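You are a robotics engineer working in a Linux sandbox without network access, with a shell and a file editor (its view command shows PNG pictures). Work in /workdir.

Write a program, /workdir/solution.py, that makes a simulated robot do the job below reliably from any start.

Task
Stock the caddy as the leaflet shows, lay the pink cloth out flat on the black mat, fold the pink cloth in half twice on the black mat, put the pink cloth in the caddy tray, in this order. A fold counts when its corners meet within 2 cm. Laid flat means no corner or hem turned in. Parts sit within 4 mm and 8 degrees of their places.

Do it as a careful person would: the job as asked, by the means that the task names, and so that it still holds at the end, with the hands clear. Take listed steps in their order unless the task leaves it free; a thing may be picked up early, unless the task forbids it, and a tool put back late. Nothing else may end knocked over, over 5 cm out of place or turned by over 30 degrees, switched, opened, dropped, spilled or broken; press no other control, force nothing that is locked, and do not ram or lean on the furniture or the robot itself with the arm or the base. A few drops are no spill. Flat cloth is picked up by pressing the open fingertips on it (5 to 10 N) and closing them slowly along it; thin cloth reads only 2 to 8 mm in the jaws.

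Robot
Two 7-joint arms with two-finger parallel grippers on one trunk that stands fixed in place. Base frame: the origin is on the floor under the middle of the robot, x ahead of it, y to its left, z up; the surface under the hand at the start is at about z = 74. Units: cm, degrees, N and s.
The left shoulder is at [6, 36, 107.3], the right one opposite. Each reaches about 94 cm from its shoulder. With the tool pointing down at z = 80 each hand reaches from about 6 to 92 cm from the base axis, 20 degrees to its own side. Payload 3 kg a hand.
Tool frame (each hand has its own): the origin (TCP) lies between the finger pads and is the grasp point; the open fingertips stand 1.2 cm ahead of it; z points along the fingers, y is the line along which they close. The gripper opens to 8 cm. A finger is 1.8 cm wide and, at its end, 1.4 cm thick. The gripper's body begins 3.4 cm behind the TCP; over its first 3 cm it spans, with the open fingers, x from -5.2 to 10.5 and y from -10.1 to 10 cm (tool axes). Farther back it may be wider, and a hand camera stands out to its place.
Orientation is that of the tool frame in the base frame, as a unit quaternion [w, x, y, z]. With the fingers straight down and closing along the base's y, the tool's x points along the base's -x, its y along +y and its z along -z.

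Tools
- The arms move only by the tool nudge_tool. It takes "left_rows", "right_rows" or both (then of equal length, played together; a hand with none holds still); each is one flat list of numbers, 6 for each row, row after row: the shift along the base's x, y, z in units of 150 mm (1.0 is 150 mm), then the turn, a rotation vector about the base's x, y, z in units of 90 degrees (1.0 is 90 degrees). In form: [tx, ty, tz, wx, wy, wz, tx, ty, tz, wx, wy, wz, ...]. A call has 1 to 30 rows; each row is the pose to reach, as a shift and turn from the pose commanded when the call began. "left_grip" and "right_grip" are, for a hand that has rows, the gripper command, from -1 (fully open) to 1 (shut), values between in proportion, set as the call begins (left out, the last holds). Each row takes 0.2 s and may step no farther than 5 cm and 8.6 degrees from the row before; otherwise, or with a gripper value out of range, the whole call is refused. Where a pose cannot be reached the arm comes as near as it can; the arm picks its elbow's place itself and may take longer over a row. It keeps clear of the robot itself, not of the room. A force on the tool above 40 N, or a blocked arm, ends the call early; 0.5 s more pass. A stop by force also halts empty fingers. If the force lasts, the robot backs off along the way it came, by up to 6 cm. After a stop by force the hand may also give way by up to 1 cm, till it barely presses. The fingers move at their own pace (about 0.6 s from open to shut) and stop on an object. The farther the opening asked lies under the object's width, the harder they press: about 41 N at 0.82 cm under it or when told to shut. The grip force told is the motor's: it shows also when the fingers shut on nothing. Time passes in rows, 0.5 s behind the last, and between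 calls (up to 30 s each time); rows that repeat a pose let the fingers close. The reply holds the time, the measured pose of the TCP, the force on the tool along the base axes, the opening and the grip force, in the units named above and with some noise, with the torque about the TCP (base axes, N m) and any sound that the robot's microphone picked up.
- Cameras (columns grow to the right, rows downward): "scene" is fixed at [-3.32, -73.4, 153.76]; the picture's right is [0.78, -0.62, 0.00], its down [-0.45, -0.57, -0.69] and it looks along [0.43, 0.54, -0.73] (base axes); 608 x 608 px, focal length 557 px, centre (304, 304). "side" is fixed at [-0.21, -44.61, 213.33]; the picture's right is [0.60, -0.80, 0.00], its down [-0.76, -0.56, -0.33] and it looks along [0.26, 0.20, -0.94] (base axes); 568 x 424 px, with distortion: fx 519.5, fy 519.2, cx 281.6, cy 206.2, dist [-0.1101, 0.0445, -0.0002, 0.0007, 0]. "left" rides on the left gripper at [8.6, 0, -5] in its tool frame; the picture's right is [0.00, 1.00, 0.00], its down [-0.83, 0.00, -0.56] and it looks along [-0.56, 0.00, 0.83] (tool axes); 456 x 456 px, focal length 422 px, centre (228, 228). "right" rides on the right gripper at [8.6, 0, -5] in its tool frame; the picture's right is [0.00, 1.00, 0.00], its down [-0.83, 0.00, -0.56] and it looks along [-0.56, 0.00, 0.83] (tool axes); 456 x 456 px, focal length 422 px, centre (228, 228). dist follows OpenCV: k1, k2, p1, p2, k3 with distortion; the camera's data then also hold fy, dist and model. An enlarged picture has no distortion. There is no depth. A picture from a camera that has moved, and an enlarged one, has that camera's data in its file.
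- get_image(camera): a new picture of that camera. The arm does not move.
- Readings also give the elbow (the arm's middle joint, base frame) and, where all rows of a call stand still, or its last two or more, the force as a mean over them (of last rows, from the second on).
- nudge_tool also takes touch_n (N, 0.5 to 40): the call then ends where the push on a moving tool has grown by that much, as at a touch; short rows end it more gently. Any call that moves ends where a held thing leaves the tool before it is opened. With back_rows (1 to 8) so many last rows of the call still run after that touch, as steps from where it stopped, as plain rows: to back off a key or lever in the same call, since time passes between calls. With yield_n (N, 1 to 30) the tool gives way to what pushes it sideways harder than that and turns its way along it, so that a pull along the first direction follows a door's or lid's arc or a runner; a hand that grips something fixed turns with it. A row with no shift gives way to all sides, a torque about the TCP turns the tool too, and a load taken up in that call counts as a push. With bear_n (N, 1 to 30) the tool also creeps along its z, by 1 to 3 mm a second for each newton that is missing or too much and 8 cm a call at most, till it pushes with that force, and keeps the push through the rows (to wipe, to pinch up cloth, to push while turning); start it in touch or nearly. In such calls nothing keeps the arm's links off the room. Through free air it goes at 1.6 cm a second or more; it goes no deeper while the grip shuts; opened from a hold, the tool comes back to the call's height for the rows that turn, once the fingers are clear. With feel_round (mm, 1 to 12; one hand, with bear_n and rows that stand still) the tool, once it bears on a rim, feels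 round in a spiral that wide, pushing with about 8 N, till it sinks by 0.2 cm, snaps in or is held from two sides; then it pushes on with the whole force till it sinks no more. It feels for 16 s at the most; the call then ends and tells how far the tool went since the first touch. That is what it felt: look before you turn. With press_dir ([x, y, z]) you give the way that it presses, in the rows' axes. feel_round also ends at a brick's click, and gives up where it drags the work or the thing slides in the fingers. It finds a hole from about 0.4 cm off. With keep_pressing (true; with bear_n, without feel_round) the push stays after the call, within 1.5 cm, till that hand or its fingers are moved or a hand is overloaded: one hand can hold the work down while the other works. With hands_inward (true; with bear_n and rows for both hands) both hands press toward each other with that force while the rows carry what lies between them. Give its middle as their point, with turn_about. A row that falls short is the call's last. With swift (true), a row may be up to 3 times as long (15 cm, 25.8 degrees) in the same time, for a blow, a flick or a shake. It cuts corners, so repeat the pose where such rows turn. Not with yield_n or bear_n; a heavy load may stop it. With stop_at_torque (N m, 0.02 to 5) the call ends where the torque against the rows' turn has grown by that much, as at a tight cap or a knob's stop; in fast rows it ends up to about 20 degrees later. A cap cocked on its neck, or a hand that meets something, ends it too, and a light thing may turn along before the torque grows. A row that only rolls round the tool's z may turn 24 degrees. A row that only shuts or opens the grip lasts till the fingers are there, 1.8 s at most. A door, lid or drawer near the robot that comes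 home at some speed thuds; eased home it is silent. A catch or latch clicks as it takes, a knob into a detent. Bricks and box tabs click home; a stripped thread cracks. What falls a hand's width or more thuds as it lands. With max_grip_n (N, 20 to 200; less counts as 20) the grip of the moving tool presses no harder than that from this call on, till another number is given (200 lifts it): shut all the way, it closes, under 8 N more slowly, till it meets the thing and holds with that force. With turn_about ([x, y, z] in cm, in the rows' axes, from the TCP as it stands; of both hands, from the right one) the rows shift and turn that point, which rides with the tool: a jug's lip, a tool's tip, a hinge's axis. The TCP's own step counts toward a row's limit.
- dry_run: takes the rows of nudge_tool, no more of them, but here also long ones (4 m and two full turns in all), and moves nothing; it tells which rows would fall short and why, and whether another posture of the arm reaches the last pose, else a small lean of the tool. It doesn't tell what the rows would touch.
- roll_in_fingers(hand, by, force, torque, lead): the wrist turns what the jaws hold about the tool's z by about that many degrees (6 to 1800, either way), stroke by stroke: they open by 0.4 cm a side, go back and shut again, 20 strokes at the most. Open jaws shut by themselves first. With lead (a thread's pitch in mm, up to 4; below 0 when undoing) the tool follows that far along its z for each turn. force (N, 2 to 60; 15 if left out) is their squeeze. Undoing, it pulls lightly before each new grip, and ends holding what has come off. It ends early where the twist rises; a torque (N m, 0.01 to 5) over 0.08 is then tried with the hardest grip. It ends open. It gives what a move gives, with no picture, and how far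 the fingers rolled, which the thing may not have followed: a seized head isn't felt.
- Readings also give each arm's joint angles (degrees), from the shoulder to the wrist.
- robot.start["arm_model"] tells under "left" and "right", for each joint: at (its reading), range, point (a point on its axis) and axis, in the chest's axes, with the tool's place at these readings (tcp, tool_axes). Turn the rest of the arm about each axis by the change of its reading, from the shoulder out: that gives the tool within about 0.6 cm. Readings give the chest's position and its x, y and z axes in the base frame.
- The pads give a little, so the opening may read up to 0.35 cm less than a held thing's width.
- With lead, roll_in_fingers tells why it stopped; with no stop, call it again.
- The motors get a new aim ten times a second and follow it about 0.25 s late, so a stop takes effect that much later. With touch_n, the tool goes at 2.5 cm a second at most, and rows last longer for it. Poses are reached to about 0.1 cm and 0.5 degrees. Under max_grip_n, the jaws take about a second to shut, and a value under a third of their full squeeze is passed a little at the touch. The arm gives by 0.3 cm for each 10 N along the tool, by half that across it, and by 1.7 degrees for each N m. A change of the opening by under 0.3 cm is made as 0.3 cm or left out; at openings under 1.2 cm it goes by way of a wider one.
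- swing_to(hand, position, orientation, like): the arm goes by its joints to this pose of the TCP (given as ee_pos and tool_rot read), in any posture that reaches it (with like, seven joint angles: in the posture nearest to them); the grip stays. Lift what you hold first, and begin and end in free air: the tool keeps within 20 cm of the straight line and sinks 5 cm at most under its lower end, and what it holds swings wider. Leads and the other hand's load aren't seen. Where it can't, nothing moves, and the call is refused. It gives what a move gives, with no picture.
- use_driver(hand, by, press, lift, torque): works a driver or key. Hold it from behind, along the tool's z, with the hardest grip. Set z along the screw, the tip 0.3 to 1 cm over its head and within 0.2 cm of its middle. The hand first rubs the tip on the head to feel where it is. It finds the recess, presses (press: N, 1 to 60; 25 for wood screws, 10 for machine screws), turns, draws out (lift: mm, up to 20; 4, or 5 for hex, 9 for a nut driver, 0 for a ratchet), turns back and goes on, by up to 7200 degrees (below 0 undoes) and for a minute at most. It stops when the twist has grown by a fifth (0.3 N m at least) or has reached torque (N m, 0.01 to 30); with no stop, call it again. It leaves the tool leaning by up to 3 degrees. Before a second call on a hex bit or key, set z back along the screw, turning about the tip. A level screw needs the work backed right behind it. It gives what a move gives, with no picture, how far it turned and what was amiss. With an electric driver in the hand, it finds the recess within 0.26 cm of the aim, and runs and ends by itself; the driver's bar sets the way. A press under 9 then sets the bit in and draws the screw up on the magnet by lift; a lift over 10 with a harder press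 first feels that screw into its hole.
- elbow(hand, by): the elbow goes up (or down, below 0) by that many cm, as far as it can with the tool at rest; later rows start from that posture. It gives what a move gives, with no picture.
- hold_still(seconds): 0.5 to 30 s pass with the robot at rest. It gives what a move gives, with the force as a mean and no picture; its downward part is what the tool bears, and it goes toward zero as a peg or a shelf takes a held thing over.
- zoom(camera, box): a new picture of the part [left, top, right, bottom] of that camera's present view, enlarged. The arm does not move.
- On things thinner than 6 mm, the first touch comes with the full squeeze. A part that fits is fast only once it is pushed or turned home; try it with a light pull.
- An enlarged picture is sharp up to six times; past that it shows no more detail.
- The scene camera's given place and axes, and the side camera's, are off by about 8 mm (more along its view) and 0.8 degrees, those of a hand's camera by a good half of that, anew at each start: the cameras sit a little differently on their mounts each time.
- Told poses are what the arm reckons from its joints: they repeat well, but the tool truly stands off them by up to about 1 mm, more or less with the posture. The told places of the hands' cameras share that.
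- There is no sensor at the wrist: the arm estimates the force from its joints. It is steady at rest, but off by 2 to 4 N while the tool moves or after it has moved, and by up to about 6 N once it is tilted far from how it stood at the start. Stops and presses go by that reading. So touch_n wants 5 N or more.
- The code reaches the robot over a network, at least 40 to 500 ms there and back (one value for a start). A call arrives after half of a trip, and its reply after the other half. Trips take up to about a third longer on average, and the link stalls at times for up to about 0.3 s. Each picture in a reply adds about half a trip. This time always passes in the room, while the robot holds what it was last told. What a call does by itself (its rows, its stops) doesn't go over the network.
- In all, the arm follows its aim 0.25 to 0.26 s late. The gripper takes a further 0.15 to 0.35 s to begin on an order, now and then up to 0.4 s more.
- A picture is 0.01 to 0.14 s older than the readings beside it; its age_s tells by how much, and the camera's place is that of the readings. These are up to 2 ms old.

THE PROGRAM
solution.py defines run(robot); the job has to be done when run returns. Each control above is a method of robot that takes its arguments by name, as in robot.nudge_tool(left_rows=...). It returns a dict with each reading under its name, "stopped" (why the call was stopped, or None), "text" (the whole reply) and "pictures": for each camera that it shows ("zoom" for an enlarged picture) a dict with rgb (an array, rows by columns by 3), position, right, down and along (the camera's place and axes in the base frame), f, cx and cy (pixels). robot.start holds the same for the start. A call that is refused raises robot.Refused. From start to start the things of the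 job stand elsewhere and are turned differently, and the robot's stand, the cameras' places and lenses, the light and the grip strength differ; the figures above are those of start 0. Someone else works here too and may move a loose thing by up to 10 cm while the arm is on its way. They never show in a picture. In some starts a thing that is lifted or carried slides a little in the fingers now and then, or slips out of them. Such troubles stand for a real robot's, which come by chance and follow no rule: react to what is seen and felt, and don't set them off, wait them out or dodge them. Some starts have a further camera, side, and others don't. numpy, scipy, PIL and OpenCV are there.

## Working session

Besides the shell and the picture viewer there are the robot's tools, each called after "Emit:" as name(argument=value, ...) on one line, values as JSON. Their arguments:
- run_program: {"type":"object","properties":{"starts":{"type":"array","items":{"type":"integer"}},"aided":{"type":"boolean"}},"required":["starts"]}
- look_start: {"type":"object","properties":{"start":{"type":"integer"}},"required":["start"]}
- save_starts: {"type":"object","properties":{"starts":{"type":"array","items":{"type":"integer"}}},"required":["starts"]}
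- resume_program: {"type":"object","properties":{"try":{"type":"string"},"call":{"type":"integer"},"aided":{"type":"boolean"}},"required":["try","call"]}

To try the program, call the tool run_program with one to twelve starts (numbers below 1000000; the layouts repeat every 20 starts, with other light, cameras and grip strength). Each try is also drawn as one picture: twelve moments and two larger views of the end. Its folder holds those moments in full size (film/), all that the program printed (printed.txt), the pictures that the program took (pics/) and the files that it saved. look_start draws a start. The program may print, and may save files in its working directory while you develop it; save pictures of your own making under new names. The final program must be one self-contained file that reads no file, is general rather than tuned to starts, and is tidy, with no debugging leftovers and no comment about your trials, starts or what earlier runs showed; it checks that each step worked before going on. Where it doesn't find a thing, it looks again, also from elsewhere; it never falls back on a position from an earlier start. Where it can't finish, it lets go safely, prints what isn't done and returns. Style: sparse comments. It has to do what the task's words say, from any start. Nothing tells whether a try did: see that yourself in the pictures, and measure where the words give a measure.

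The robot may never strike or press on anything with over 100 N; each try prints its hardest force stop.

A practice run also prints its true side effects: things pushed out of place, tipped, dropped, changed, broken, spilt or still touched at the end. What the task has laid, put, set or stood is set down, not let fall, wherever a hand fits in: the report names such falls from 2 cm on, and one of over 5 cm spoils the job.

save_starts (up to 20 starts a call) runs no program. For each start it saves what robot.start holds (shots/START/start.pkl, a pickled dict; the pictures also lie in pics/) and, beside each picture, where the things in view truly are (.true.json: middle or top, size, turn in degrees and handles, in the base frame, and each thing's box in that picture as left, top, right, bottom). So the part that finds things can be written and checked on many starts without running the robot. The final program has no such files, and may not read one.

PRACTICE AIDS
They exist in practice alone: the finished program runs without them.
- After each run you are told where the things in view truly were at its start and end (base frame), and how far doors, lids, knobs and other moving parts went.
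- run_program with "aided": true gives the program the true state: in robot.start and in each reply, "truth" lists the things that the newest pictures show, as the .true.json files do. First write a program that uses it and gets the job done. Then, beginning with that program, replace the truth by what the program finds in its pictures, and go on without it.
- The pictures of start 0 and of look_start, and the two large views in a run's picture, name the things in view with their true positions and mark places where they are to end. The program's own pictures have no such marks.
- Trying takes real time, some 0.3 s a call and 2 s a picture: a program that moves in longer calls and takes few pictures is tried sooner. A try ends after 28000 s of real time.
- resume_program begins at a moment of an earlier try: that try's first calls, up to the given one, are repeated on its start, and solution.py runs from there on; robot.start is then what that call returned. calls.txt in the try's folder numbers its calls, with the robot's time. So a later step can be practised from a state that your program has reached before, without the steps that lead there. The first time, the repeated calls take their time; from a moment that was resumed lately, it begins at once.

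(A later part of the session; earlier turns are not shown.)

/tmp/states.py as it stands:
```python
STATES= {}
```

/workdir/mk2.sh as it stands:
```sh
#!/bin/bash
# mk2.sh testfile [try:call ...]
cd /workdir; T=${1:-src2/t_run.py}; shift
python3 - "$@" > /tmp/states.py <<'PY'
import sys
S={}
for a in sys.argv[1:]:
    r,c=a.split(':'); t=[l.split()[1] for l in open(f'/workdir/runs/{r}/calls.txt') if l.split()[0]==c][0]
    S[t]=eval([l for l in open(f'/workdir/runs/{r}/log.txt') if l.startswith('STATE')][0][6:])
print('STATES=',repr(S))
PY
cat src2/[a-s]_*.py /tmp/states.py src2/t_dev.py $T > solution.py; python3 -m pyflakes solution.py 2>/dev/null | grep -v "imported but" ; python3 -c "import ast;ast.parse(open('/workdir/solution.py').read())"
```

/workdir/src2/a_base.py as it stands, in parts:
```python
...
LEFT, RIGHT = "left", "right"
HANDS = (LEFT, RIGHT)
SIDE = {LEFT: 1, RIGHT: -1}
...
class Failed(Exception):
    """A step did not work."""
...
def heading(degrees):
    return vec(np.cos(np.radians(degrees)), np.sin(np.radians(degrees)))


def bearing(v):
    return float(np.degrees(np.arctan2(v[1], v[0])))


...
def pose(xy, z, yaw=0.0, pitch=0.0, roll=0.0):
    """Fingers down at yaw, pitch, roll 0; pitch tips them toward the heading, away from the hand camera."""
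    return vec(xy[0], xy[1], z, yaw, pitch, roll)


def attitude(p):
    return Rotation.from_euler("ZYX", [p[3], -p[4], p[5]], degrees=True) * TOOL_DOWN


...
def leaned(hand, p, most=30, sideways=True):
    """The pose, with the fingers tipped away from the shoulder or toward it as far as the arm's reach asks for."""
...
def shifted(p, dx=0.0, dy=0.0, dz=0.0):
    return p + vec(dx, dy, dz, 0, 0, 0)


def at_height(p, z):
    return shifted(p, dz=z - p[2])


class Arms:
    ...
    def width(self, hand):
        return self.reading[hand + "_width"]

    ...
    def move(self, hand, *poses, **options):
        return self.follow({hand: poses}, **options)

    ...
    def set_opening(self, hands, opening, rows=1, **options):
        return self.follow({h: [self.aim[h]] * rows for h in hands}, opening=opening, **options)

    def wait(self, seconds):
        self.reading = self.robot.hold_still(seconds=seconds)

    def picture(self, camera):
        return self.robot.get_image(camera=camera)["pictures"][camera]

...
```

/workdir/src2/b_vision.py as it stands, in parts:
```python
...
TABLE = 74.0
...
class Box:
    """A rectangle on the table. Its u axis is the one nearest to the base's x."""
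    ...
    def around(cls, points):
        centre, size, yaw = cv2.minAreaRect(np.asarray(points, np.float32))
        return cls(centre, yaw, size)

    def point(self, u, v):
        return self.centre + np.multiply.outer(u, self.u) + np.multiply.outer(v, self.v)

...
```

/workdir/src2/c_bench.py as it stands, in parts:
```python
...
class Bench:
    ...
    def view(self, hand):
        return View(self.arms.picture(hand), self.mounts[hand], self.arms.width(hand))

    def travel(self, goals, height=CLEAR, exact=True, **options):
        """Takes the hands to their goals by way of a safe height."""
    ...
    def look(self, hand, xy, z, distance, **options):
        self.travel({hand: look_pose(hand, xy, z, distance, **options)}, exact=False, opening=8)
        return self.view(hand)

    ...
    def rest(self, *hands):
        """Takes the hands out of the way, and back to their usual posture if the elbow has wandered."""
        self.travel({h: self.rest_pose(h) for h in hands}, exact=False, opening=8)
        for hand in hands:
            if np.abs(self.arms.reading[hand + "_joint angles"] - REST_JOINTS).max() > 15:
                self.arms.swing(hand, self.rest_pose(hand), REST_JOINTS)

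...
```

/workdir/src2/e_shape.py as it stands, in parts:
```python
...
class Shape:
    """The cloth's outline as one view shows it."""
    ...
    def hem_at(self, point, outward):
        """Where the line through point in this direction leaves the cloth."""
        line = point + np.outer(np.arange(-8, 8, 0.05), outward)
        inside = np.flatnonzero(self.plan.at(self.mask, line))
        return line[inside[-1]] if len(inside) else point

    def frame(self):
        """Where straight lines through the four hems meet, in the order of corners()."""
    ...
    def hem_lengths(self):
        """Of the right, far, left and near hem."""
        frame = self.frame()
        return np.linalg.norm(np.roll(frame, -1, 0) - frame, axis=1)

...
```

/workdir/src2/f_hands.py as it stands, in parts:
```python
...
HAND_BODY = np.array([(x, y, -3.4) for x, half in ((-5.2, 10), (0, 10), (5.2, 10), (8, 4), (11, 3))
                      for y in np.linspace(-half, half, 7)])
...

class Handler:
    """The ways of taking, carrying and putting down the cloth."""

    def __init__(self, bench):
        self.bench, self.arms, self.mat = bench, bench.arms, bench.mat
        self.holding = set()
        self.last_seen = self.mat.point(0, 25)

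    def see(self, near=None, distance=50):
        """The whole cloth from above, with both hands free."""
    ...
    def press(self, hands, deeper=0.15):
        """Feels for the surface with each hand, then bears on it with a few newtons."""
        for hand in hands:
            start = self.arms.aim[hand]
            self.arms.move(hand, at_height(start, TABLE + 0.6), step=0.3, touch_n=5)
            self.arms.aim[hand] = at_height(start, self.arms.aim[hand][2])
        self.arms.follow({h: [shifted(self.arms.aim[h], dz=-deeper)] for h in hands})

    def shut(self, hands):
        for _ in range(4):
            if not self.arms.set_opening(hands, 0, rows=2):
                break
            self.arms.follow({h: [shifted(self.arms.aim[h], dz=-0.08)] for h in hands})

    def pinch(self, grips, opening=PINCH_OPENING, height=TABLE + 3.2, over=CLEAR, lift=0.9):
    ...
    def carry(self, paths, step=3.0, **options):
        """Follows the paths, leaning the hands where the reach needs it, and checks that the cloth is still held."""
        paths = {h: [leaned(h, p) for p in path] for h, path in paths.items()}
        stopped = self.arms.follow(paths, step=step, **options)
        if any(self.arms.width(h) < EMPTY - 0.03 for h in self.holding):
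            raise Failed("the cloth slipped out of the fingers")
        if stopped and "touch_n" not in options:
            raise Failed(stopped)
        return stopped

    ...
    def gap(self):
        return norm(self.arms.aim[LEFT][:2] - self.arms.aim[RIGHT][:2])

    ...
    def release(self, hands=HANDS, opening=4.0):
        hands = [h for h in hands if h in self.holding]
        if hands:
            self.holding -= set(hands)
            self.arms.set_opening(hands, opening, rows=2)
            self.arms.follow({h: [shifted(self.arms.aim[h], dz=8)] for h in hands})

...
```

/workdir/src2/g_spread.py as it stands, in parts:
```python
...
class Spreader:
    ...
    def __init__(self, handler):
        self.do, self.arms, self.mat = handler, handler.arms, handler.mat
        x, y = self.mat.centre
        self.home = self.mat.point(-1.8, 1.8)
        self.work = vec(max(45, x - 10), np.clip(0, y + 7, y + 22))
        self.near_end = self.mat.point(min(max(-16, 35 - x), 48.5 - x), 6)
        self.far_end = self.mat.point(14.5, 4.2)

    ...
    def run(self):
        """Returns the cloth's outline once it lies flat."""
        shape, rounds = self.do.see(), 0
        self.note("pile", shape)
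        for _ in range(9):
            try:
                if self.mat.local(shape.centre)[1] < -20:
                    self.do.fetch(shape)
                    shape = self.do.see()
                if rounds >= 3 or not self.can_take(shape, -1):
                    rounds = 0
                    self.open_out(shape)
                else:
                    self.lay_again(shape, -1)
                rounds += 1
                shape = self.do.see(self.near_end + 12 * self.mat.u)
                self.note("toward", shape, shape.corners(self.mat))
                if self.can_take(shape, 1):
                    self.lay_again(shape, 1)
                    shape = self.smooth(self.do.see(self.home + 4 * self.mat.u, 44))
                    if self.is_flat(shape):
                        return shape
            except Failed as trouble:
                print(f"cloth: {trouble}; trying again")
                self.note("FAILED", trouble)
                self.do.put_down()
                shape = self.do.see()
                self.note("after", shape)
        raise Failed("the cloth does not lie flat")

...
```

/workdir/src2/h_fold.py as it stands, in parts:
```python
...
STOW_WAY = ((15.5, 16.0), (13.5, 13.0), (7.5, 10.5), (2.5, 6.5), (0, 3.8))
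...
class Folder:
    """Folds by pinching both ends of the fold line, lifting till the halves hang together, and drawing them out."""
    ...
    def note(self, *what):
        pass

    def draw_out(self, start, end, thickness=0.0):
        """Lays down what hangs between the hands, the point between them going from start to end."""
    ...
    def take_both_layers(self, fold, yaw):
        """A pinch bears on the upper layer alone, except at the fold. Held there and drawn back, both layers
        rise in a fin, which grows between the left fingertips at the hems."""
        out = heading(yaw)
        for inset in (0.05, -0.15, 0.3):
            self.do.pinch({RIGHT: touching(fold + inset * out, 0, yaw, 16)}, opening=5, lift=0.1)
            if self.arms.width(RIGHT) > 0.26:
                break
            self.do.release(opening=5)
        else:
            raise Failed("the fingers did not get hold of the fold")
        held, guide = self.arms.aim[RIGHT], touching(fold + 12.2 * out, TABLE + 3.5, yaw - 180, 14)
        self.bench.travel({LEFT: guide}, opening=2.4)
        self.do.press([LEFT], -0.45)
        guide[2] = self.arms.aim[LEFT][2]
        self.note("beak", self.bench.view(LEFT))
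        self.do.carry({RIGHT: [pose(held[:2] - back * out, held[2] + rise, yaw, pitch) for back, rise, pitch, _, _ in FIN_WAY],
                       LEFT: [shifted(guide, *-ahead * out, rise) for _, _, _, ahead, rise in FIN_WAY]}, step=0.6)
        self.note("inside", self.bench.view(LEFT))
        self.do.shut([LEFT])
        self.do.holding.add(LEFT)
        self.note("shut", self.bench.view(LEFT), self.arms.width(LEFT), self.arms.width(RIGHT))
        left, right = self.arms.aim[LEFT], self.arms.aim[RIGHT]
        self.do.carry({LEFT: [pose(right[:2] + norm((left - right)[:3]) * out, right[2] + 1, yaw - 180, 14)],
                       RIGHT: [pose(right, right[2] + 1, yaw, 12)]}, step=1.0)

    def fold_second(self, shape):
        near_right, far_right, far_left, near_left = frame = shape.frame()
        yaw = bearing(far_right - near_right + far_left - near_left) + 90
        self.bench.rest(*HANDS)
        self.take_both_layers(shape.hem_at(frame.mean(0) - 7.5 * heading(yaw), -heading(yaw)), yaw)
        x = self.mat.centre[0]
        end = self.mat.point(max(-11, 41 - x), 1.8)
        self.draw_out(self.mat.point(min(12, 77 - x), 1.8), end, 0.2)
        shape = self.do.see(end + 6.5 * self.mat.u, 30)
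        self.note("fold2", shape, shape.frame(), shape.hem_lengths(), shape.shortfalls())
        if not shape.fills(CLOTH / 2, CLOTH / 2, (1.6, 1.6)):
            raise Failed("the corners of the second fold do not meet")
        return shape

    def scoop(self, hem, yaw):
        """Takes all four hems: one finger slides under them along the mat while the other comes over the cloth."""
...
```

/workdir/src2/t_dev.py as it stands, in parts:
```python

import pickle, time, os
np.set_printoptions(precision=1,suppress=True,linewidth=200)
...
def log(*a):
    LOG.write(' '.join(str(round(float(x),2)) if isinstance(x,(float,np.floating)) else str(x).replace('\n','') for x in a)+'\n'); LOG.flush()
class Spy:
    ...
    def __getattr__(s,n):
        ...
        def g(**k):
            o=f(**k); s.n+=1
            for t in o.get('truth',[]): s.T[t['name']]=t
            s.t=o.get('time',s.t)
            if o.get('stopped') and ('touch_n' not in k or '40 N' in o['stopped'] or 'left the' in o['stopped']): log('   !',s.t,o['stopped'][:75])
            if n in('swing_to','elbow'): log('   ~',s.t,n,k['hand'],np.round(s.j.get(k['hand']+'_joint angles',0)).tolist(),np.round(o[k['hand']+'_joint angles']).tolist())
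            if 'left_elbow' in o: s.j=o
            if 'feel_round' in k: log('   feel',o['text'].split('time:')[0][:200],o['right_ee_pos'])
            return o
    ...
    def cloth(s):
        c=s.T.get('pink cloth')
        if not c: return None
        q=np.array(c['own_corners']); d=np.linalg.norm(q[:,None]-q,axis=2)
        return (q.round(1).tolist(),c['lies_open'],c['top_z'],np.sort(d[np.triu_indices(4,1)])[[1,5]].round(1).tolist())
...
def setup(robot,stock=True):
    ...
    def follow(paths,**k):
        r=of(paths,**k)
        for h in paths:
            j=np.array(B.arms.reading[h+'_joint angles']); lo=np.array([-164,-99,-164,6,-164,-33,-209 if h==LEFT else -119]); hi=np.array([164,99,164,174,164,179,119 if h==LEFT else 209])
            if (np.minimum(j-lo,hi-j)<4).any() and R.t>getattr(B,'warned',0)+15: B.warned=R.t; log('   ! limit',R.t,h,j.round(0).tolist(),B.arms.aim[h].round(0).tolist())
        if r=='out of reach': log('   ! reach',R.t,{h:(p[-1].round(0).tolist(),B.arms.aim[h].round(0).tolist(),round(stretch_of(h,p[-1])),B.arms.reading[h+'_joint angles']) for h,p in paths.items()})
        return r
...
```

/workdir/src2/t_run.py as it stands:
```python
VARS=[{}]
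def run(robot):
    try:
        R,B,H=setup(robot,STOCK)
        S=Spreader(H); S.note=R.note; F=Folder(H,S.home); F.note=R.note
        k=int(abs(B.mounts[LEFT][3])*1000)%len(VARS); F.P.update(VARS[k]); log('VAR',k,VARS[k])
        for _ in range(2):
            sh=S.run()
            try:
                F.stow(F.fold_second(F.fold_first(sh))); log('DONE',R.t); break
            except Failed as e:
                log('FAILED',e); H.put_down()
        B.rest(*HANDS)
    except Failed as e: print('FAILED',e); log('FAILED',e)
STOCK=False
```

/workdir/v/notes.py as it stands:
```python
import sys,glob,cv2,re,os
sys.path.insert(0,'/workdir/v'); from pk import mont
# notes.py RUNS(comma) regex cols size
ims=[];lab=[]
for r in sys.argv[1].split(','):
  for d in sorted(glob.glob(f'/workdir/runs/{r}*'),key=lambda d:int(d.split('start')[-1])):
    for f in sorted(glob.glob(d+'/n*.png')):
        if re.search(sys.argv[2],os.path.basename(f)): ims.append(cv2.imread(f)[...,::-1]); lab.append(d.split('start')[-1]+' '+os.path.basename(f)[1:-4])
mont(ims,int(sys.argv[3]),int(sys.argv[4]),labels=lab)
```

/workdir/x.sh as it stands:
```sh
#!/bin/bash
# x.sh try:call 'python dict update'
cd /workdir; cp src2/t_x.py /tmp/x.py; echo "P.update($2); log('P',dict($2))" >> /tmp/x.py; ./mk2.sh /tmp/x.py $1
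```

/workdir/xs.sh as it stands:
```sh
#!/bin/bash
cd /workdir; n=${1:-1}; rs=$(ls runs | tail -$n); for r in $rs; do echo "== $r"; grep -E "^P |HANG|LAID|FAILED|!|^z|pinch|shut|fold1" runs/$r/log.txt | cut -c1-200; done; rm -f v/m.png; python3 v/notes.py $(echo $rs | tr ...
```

```bash
cd /workdir
python3 - <<'E'
s=open('src2/f_hands.py').read()
s=s.replace('''        for _ in range(4):
            if not self.arms.set_opening(hands, 0, rows=2):
                break
            self.arms.follow({h: [shifted(self.arms.aim[h], dz=-0.08)] for h in hands})
''','''        """Fingers that judder on the mat stop the call and take the pressure off; they then press again, lightly."""
        start = {h: self.arms.aim[h] for h in hands}
        for _ in range(6):
            if not self.arms.set_opening(hands, 0, rows=2):
                break
            self.arms.follow({h: [at_height(start[h], max(start[h][2], self.arms.aim[h][2] - 0.11))] for h in hands})
''')
s=s.replace('''        paths = {h: [leaned(h, p) for p in path] for h, path in paths.items()}
''','''        paths = {h: [off_table(leaned(h, p)) for p in path] for h, path in paths.items()}
''')
s=s.replace('''class Handler:''','''def off_table(p):
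    """The pose, raised as far as the hand's body needs."""
    return at_height(p, max(p[2], TABLE + 1.2 - attitude(p).apply(HAND_BODY)[:, 2].min()))


class Handler:''')
open('src2/f_hands.py','w').write(s)
s=open('src2/h_fold.py').read()
s=s.replace("for inset in (0.05, -0.15, 0.3):","for inset in (-0.08, -0.25, 0.1):")
s=s.replace("> 0.26:","> 0.29:")
s=s.replace('''        self.bench.travel({LEFT: guide}, opening=2.4)
''','''        self.bench.travel({LEFT: shifted(guide, *10 * out)}, opening=2.4)
        self.bench.travel({LEFT: guide}, height=guide[2])
''')
s=s.replace('''        left, right = self.arms.aim[LEFT], self.arms.aim[RIGHT]
''','''        if self.arms.width(LEFT) < 0.33:
            raise Failed("the fingers did not get hold of both layers")
        left, right = self.arms.aim[LEFT], self.arms.aim[RIGHT]
''')
s=s.replace('''        x = self.mat.centre[0]
        end = self.mat.point(max(-11, 41 - x), 1.8)
        self.draw_out(self.mat.point(min(12, 77 - x), 1.8), end, 0.2)
''','''        x, y = self.mat.centre
        side = np.clip(9 - y, -1, 1.8)
        end = self.mat.point(max(-15, 41 - x), side)
        self.draw_out(self.mat.point(min(12, 77 - x), side), end, 0.2)
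''')
open('src2/h_fold.py','w').write(s)
s=open('src2/g_spread.py').read()
s=s.replace("for _ in range(9):","for _ in range(14):")
open('src2/g_spread.py','w').write(s)
s=open('src2/t_dev.py').read()
s=s.replace("log('   !',s.t,o['stopped'][:75])","log('   !',s.t,o['stopped'][:75],[f.name for f in traceback.extract_stack()[-7:-3]],[(o[h+'_ee_pos'],o[h+'_width']) for h in HANDS if h in o['stopped'][:40]])").replace("import pickle, time, os","import pickle, time, os, traceback")
open('src2/t_dev.py','w').write(s)
E
grep -n "def scoop" -A48 src2/h_fold.py | tail -32; grep -E "fold2" runs/091_start{2,14,18}/log.txt | sed -E 's/\[\[[^|]*\]\] \[/[/' | cut -c1-220
```

```text
118-        held = self.arms.aim[RIGHT]
119-        self.note("scooped", self.arms.width(RIGHT))
120-        self.do.carry({RIGHT: [shifted(held, *run * inward, rise) for run, rise in ((2, 5), (7, 11), (11, 17), (11, 26))]}, step=1.8)
121-
122-    def hangs_folded(self):
123-        """Had a layer been missed, the cloth would have come open and still reach the mat."""
124-        under = self.arms.aim[RIGHT][:2]
125-        self.bench.travel({LEFT: pose(under + 26 * self.mat.v, TABLE + 20, self.mat.yaw - 90, 20)}, opening=8)
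126-        view = self.bench.view(LEFT)
127-        pink = view.sample(pink_mask(view), Plan(under, 6, 0.2).xy, CLOTH_LEVEL).mean()
128-        self.note("hang", view, pink)
129-        self.bench.rest(LEFT)
130-        return pink < 0.03
131-
132-    def stow(self, shape):
133-        self.bench.locate_caddy()
134-        tray, box = self.bench.tray(), Box.around(shape.outline)
135-        self.scoop(shape.hem_at(box.point(box.size[0] / 2, self.P['side']), box.u), box.yaw)
136-        if not self.hangs_folded():
137-            raise Failed("the cloth came open as it was lifted")
138-        end = tray.point(3.8, self.P['side'] - 0.5)
139-        way = [pose(end - run * heading(tray.yaw + self.P['slant']), TABLE + z, tray.yaw + 90) for run, z in STOW_WAY]
140-        self.do.carry({RIGHT: [at_height(self.arms.aim[RIGHT], TABLE + 31), at_height(way[0], TABLE + 31), way[0]]}, step=2.0)
141-        self.do.carry({RIGHT: way}, step=1.5)
142-        self.do.release(opening=3)
143-        self.do.last_seen = tray.centre
144-        shape = Shape(self.bench.look(RIGHT, tray.centre, TABLE, 32), TABLE + 1.2)
145-        if shape.area < 15:
146-            raise Failed("the cloth is not in the tray")
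147-        self.note("tray", shape, shape.frame(), shape.hem_lengths(), tray.local(shape.frame()))
148-        if not 0.2 < shape.area / CLOTH ** 2 < 0.27 or np.abs(tray.local(shape.outline)).max() > tray.size[0] / 2 + 0.6:
149-            raise Failed("the cloth does not lie folded in the tray")
runs/091_start2/log.txt:[126] 264 fold2 area 0.264 [15.7 15.4 15.3 15.2] [0.1 0.1 0.3 0. ] | ([[64.9, 16.3, 74.8], [63.7, 16.4, 74.4], [64.8, 16.4, 74.9], [65.0, 16.0, 74.9]], 0.25, 76.1, [0.3, 1.4])
runs/091_start14/log.txt:[188] 447 fold2 area 0.257 [15.4 15.6 15.  14.7] [0.  0.3 0.1 0. ] | ([[65.0, 1.4, 74.7], [63.4, 1.6, 75.0], [64.9, 2.0, 75.6], [65.0, 1.8, 75.5]], 0.26, 76.1, [0.9, 1.7])
runs/091_start18/log.txt:[137] 280 fold2 area 0.258 [15.2 15.7 15.3 14.6] [0.1 0.2 0.4 0. ] | ([[65.3, 6.1, 74.5], [65.5, 6.2, 74.8], [65.1, 6.7, 74.8], [64.4, 6.2, 74.4]], 0.27, 75.9, [0.6, 1.2])
```

```bash
cd /workdir; cat > src2/t_x.py <<'E'
def rel(R,tag):
    q=np.array(R.T['pink cloth']['own_corners']); log(tag,(q-q.mean(0)).T,q.mean(0),R.cloth()[1:])
def run(robot):
    try:
        R,B,H=setup(robot,False); A=B.arms; u,v=B.mat.u,B.mat.v; F=Folder(H,None)
        sh=H.see(B.mat.point(-4,2),30); rel(R,'LAID0')
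        tray,box=B.tray(),Box.around(sh.outline); hem=sh.hem_at(box.point(box.size[0]/2,P['side']),box.u)
        B.travel({LEFT:pose(hem-2.5*u+(19-P['side'])*v,TABLE+6,-90,22)},opening=8)
        F.note=lambda *w: (R.note('side',B.view(LEFT),*w),B.rest(LEFT))
        globals()['SCOOP_OPENING']=P['o']
        F.scoop(hem,box.yaw)
        end=tray.point(P['end'],P['side']-0.5)
        way=[pose(end-run*heading(tray.yaw+P['slant']),TABLE+z,tray.yaw+90,0,P['roll']*(run<5)) for run,z in STOW_WAY[:-1]+((0,P['z']),)]
        H.carry({RIGHT:[at_height(A.aim[RIGHT],TABLE+31),at_height(way[0],TABLE+31),way[0]]},step=2.0)
        H.carry({RIGHT:way},step=1.5); H.release(opening=P['ro'])
        def side(tag):
            B.travel({RIGHT:pose(tray.point(3,12),TABLE+9,-90,10)},opening=8); R.note('side',B.view(RIGHT)); rel(R,tag)
        side('LAID')
        for pats in P['pats']:
            for x,y in pats:
                B.travel({RIGHT:pose(tray.point(x,y),TABLE+6,90)},opening=P['po'],height=TABLE+8); H.press([RIGHT],0.11); A.wait(0.5); A.move(RIGHT,at_height(A.aim[RIGHT],TABLE+6))
            side('LAID pat')
        sh=Shape(B.look(RIGHT,tray.centre,TABLE,32),TABLE+1.2); R.note('level',sh)
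    except Failed as e: print('FAILED',e); log('FAILED',e); rel(R,'LAID')
P=dict(side=4.5,slant=28,o=6.5,end=3.0,z=3.8,ro=3,roll=0,po=0,pats=(((3.5,4.5),(3.5,0)),((6,5.5),)))
E
./x.sh 091_start2:126 "side=4.5"
```

```text
(no output)
```

Emit:
resume_program(try="091_start2", call=126, aided=true)

```text
start 2: the program ran to its end; ended at 372 s after 52 calls; force stops 0; side effects: none; picture: runs/094_start2/film.png
truly, at the start (base frame, cm): spray bottle middle [43.7, -34.7, 79.7], turned -29.0 degrees; glue stick middle [48.9, -42.6, 78.6], turned -119.0 degrees; oil dropper middle [48.1, -23.4, 78.4], turned -109.0 degrees; tube of nozzle needles middle [48.7, -19.3, 78.3], turned -123.0 degrees; pink cloth middle [69.0, 41.4, 76.0], its own corners [[58.5, 37.6, 74.1], [68.9, 40.3, 74.1], [74.7, 50.8, 74.1], [71.0, 33.1, 74.3]], 20% lying open; black mat top [63.2, 7.0, 74.3], turned -90.0 degrees; caddy tray top [64.7, -29.5, 74.7], turned -90.0 degrees; cleaning caddy middle [64.7, -26.8, 75.6], turned -90.0 degrees
truly, at the end (base frame, cm): spray bottle middle [43.7, -34.7, 79.7], turned -29.0 degrees; glue stick middle [48.9, -42.6, 78.6], turned -119.0 degrees; oil dropper middle [48.1, -23.4, 78.4], turned -109.0 degrees; tube of nozzle needles middle [48.7, -19.3, 78.3], turned -123.0 degrees; pink cloth middle [65.1, -29.5, 75.2], its own corners [[72.8, -23.5, 74.9], [71.5, -23.0, 74.8], [73.1, -23.5, 75.0], [73.2, -23.6, 74.8]], 26% lying open; black mat top [63.2, 7.0, 74.3], turned -90.0 degrees; caddy tray top [64.7, -29.5, 74.7], turned -90.0 degrees; cleaning caddy middle [64.7, -26.8, 75.6], turned -90.0 degrees; leaflet middle [95.7, -8.2, 87.3], turned -104.0 degrees; test cube middle [102.1, -41.7, 75.5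], turned -81.0 degrees
```

```bash
cd /workdir; ./xs.sh 1 "side|level" 5 360
```

```text
== 094_start2
P {'side': 4.5}
LAID0 [[ 0.3 -0.9  0.2  0.4] [ 0.   0.1  0.1 -0.3] [ 0.  -0.3  0.2  0.2]] [64.6 16.3 74.8] (0.25, 76.1, [0.3, 1.4])
LAID [[ 0.4 -0.6  0.1  0. ] [-0.2  0.4  0.1 -0.2] [-0.4 -0.2  0.4  0.1]] [ 72.  -23.5  75.3] (0.25, 77.1, [0.6, 1.2])
LAID pat [[ 0.2 -1.1  0.4  0.4] [-0.1  0.4 -0.1 -0.2] [ 0.  -0.1  0.2 -0.1]] [ 72.6 -23.4  74.9] (0.26, 77.0, [0.3, 1.6])
LAID pat [[ 0.1 -1.2  0.4  0.5] [-0.1  0.4 -0.1 -0.2] [ 0.  -0.1  0.1 -0.1]] [ 72.7 -23.4  74.9] (0.26, 77.0, [0.3, 1.8])
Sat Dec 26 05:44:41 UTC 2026
```

View /workdir/v/m.png

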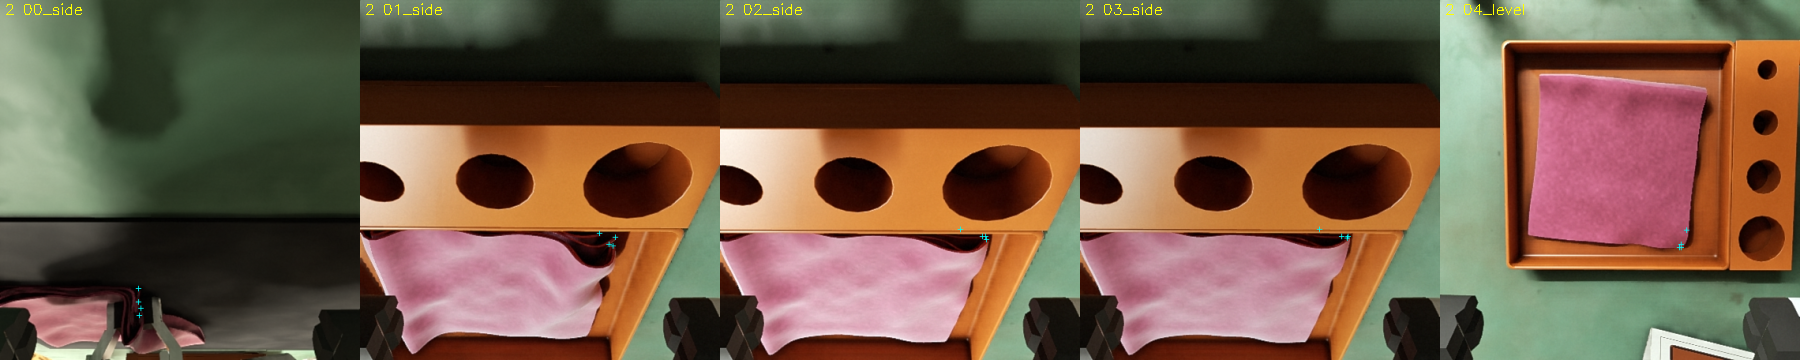

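```bash
cd /workdir; cp src2/t_x.py src2/t_x_stow.py
cat > src2/t_x.py <<'E'
def rel(R,tag):
    q=np.array(R.T['pink cloth']['own_corners'])[[1,0,3,2]]; log(tag,(q-q.mean(0)).T,q.mean(0),R.cloth()[1:])
def run(robot):
    try:
        R,B,H=setup(robot,False); A=B.arms; u,v=B.mat.u,B.mat.v; F=Folder(H,None)
        sh=H.see(B.mat.point(0,2),42)
        a,b,c,d=fr=sh.frame(); yaw=bearing(b-a+c-d)+90; out=heading(yaw)
        B.rest(LEFT); F.note=lambda t,*w: (rel(R,'z '+t),R.note(t,*w))
        F.take_both_layers(sh.hem_at(fr.mean(0)-7.5*out,-out),yaw)
        held={h:A.aim[h] for h in HANDS}; gap=H.gap(); start=B.mat.point(12,1.8)
        def go(way,step):
            H.carry({h:[pose(start-run*u+SIDE[h]*gap/2*v,TABLE+z,-90*SIDE[h],p[4],r*SIDE[h]) for run,z,r in way] for h,p in held.items()},step=step)
        H.carry({h:[shifted(p,dz=9)] for h,p in held.items()},step=2); go([(0,20.2,0)],2)
        def look(tag): A.picture('scene'); rel(R,tag)
        look('HANG')
        go(P['way'],1.5); look('HANG end'); log('z',A.aim[LEFT],A.aim[RIGHT])
        H.release(opening=P['ro'])
        sh=H.see(B.mat.point(-4,2),30); R.note('level',sh,sh.hem_lengths()); rel(R,'LAID')
    except Failed as e: print('FAILED',e); log('FAILED',e)
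P=dict(ro=4,way=((0,17,0),(5,15.2,0),(10,11.2,10),(16,5.7,30),(20,4.0,30),(23,3.5,30)))
E
./x.sh 050_start9:121 "ro=4"
```

```text
(no output)
```

Emit:
resume_program(try="050_start9", call=121, aided=true)

```text
start 9: the program ran to its end; ended at 369 s after 28 calls; force stops 0; side effects: none; picture: runs/095_start9/film.png
truly, at the start (base frame, cm): spray bottle middle [45.2, -51.1, 79.7], turned 44.0 degrees; glue stick middle [40.4, -20.5, 78.6], turned -13.0 degrees; oil dropper middle [38.7, -30.4, 78.4], turned -101.0 degrees; tube of nozzle needles middle [36.0, -20.5, 78.3], turned -120.0 degrees; pink cloth middle [58.5, 40.2, 76.4], its own corners [[49.0, 34.3, 74.1], [60.3, 38.2, 74.1], [64.1, 51.3, 74.1], [58.3, 34.5, 74.8]], 19% lying open; black mat top [53.2, 7.0, 74.3], turned -90.0 degrees; caddy tray top [54.7, -29.5, 74.7], turned -90.0 degrees; cleaning caddy middle [54.7, -26.8, 75.6], turned -90.0 degrees
truly, at the end (base frame, cm): spray bottle middle [45.2, -51.1, 79.7], turned 44.0 degrees; glue stick middle [40.4, -20.5, 78.6], turned -13.0 degrees; oil dropper middle [38.7, -30.4, 78.4], turned -101.0 degrees; tube of nozzle needles middle [36.0, -20.5, 78.3], turned -120.0 degrees; pink cloth middle [48.1, 9.9, 74.7], its own corners [[54.5, 17.4, 74.6], [54.0, 17.1, 74.4], [54.6, 17.4, 75.9], [55.1, 16.5, 74.6]], 26% lying open; black mat top [53.2, 7.0, 74.3], turned -90.0 degrees; caddy tray top [54.7, -29.5, 74.7], turned -90.0 degrees; leaflet middle [87.5, 6.8, 87.3], turned -101.0 degrees; cleaning caddy middle [54.7, -26.8, 75.6], turned -90.0 degrees
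```

```bash
cd /workdir; ./xs.sh 1 "shut|level" 5 300 | grep -v "^\["
```

```text
== 095_start9
P {'ro': 4}
   pinch {'right': ([53.6, 1.4, 75.7, 89.7, 16.0, 0.0], 0.34)}
z beak [[-14.5 -14.6  14.5  14.5] [  0.1  -0.1   0.1   0.1] [ -0.1  -0.2  -0.2   0.5]] [53.6 14.4 74.6] (0.48, 76.1, [0.7, 29.1])
z inside [[-12.  -12.2  12.3  12. ] [  0.1  -0.   -0.   -0. ] [  0.   -0.2  -0.2   0.3]] [53.6 12.3 74.6] (0.44, 78.9, [0.6, 24.5])
z shut [[-11.6 -11.7  11.7  11.5] [  0.1   0.    0.   -0.1] [  0.   -0.2  -0.2   0.4]] [53.7 12.4 74.6] (0.43, 78.9, [0.6, 23.4])
HANG [[-1.1 -0.8 -0.4  2.3] [ 0.4  0.3 -1.1  0.3] [ 0.5 -0.4 -0.2  0. ]] [64.9 16.5 80.2] (0.07, 94.8, [1.5, 3.4])
HANG end [[-0.5 -0.1  0.6  0.1] [ 0.   0.3 -0.6  0.3] [-0.5 -0.3 -0.3  1. ]] [54.5 17.1 74.9] (0.24, 79.0, [1.1, 1.7])
z [ 42.1  15.2  78.5 -90.   14.   30. ] [ 42.1   2.5  78.3  90.   12.  -30. ]
LAID [[-0.5 -0.   0.6  0.1] [ 0.   0.3 -0.6  0.3] [-0.5 -0.3 -0.3  1. ]] [54.5 17.1 74.9] (0.26, 75.9, [1.1, 1.7])
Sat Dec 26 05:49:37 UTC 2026
```

```bash
cd /workdir && wc -l src2/*.py && cat mk2.sh && cat src2/a_base.py
```

```text
  198 src2/a_base.py
  261 src2/b_vision.py
  107 src2/c_bench.py
  128 src2/d_stock.py
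  110 src2/e_shape.py
  190 src2/f_hands.py
  155 src2/g_spread.py
  149 src2/h_fold.py
   13 src2/t_air.py
   17 src2/t_chat.py
   41 src2/t_data.py
   68 src2/t_dev.py
    7 src2/t_pile.py
   15 src2/t_run.py
   16 src2/t_stock.py
   20 src2/t_x.py
   29 src2/t_x_fin.py
   39 src2/t_x_fold.py
   25 src2/t_x_stow.py
 1588 total
#!/bin/bash
# mk2.sh testfile [try:call ...]
cd /workdir; T=${1:-src2/t_run.py}; shift
python3 - "$@" > /tmp/states.py <<'PY'
import sys
S={}
for a in sys.argv[1:]:
    r,c=a.split(':'); t=[l.split()[1] for l in open(f'/workdir/runs/{r}/calls.txt') if l.split()[0]==c][0]
    S[t]=eval([l for l in open(f'/workdir/runs/{r}/log.txt') if l.startswith('STATE')][0][6:])
print('STATES=',repr(S))
PY
cat src2/[a-s]_*.py /tmp/states.py src2/t_dev.py $T > solution.py; python3 -m pyflakes solution.py 2>/dev/null | grep -v "imported but" ; python3 -c "import ast;ast.parse(open('/workdir/solution.py').read())"
"""Stocks the caddy, lays the pink cloth flat, folds it twice and puts it in the tray. Units: cm, degrees, N."""
from collections import namedtuple

import cv2
import numpy as np
from scipy import ndimage, optimize
from scipy.spatial.transform import Rotation

LEFT, RIGHT = "left", "right"
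HANDS = (LEFT, RIGHT)
SIDE = {LEFT: 1, RIGHT: -1}
OTHER = {LEFT: RIGHT, RIGHT: LEFT}
SHOULDER = {LEFT: np.array([6.0, 36.0, 107.3]), RIGHT: np.array([6.0, -36.0, 107.3])}
TOOL_DOWN = Rotation.from_quat([0, 1, 0, 0])
CAMERA_IN_TOOL = np.array([8.6, 0.0, -5.0])
CAMERA_TILT = 34.2
FINGERTIP = 1.2


class Failed(Exception):
    """A step did not work."""


def vec(*values):
    return np.array(values, float)


def norm(v):
    return float(np.linalg.norm(v))


def unit(v):
    return np.asarray(v, float) / max(norm(v), 1e-9)


def heading(degrees):
    return vec(np.cos(np.radians(degrees)), np.sin(np.radians(degrees)))


def bearing(v):
    return float(np.degrees(np.arctan2(v[1], v[0])))


def wrap(angle, period=360.0):
    return (angle + period / 2) % period - period / 2


def cross(a, b):
    return a[..., 0] * b[..., 1] - a[..., 1] * b[..., 0]


def pose(xy, z, yaw=0.0, pitch=0.0, roll=0.0):
    """Fingers down at yaw, pitch, roll 0; pitch tips them toward the heading, away from the hand camera."""
    return vec(xy[0], xy[1], z, yaw, pitch, roll)


def attitude(p):
    return Rotation.from_euler("ZYX", [p[3], -p[4], p[5]], degrees=True) * TOOL_DOWN


def stretch_of(hand, p):
    """How far the wrist is from the shoulder in this pose."""
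    fingers = attitude(p).apply([0, 0, 1])
    flange = p[:3] - 20.7 * fingers - SHOULDER[hand]
    axial = flange @ fingers
    return float(np.hypot(axial, norm(flange - axial * fingers) - 8.8))


def leaned(hand, p, most=30, sideways=True):
    """The pose, with the fingers tipped away from the shoulder or toward it as far as the arm's reach asks for."""
    outward = heading(bearing(p[:2] - SHOULDER[hand][:2]) - p[3]) * (1 if stretch_of(hand, p) > 45 else -1)
    outward = outward if sideways else vec(np.sign(outward[0]), 0)
    for lean in range(0, most + 1, 2):
        tipped = p + vec(0, 0, 0, 0, *outward * lean)
        if 25 < stretch_of(hand, tipped) < 69.5:
            break
    return tipped


def look_pose(hand, xy, z, distance, yaw=0.0, above=(0, 8)):
    """A pose whose camera looks at (xy, z) from this distance, as steeply as the arm's reach allows.

    above: how many degrees over the picture's middle the spot may show, at least and at most."""
    outward = bearing(xy - SHOULDER[hand][:2])
    for tilt in range(above[0], 56, 4):
        back = max(0, tilt - above[1])
        for turn in (yaw,) if back < 10 else (yaw, outward):
            p = pose(xy - heading(turn) * distance * heading(back)[1], z + distance * heading(back)[0], turn, tilt - CAMERA_TILT)
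            p[:3] -= attitude(p).apply(CAMERA_IN_TOOL)
            if stretch_of(hand, p) < 68.5:
                return p
    return p


def shifted(p, dx=0.0, dy=0.0, dz=0.0):
    return p + vec(dx, dy, dz, 0, 0, 0)


def at_height(p, z):
    return shifted(p, dz=z - p[2])


class Arms:
    """Moves the hands along straight paths through absolute poses."""

    def __init__(self, robot):
        self.robot = robot
        self.reading = robot.start
        self.aim = {h: self.measured(h, 0.0) for h in HANDS}

    def measured(self, hand, near_yaw=None):
        w, x, y, z = self.reading[hand + "_tool_rot"]
        yaw, pitch, roll = (Rotation.from_quat([x, y, z, w]) * TOOL_DOWN.inv()).as_euler("ZYX", degrees=True)
        near_yaw = self.aim[hand][3] if near_yaw is None else near_yaw
        return vec(*self.reading[hand + "_ee_pos"], near_yaw + wrap(yaw - near_yaw), -pitch, roll)

    def width(self, hand):
        return self.reading[hand + "_width"]

    def force(self, hand):
        return vec(*self.reading[hand + "_contact_force"])

    def _samples(self, paths, step, turn):
        rows = {h: [] for h in paths}
        last = {h: self.aim[h] for h in paths}
        for goals in zip(*paths.values()):
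            goals = dict(zip(paths, goals))
            n = max(max(norm((goals[h] - last[h])[:3]) / step, norm((goals[h] - last[h])[3:]) / turn) for h in paths)
            n = max(1, int(np.ceil(n - 1e-6)))
            for h in paths:
                rows[h] += [last[h] + (goals[h] - last[h]) * k / n for k in range(1, n + 1)]
            last = goals
        return rows

    def _rows(self, hand, poses):
        start = self.aim[hand]
        turns = [(attitude(p) * attitude(start).inv()).as_rotvec(degrees=True) for p in poses]
        return [float(v) for p, w in zip(poses, turns) for v in (*(p - start)[:3] / 15, *w / 90)]

    def follow(self, paths, step=4.5, turn=7.5, opening=None, **options):
        """Plays one list of poses per hand together. Returns why it stopped, or None."""
        rows = self._samples(paths, step, turn)
        total, done = len(next(iter(rows.values()))), 0
        while done < total:
            count = min(30, total - done, int(165 / turn))
            call = dict(options)
            for h in paths:
                call[h + "_rows"] = self._rows(h, rows[h][done:done + count])
                if opening is not None:
                    call[h + "_grip"] = float(np.clip(1 - opening / 4, -1, 1))
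            self.reading = self.robot.nudge_tool(**call)
            done += count
            stopped = self.reading["stopped"]
            for h in paths:
                self.aim[h] = rows[h][done - 1]
                now = self.measured(h)
                off = max(norm((now - self.aim[h])[:3]), norm((now - self.aim[h])[3:]) / 5)
                if stopped or off > 0.4 or "bear_n" in options:
                    self.aim[h] = now
                if off > 1.5 and not stopped and "bear_n" not in options:
                    stopped = "out of reach"
            if stopped:
                return stopped
        return None

    def move(self, hand, *poses, **options):
        return self.follow({hand: poses}, **options)

    def swing(self, hand, p, joints):
        x, y, z, w = attitude(p).as_quat()
        try:
            self.reading = self.robot.swing_to(hand=hand, position=p[:3].tolist(), orientation=[w, x, y, z],
                                               like=joints.tolist())
            self.aim[hand] = self.measured(hand, p[3])
        except self.robot.Refused as refusal:
            print(f"the {hand} arm keeps its posture: {refusal}")

    def raise_elbow(self, hand):
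        try:
            self.reading = self.robot.elbow(hand=hand, by=20)
        except self.robot.Refused as refusal:
            print(f"the {hand} elbow stays where it is: {refusal}")

    def set_opening(self, hands, opening, rows=1, **options):
        return self.follow({h: [self.aim[h]] * rows for h in hands}, opening=opening, **options)

    def wait(self, seconds):
        self.reading = self.robot.hold_still(seconds=seconds)

    def picture(self, camera):
        return self.robot.get_image(camera=camera)["pictures"][camera]

    def settle(self, hand):
        """Takes out what the hand stands off its aim, in free air."""
        goal = self.aim[hand]
        if norm((self.measured(hand) - goal)[:2]) > 0.06:
            self.aim[hand] = self.measured(hand)
            self.move(hand, shifted(goal, dz=0.4), goal)
```

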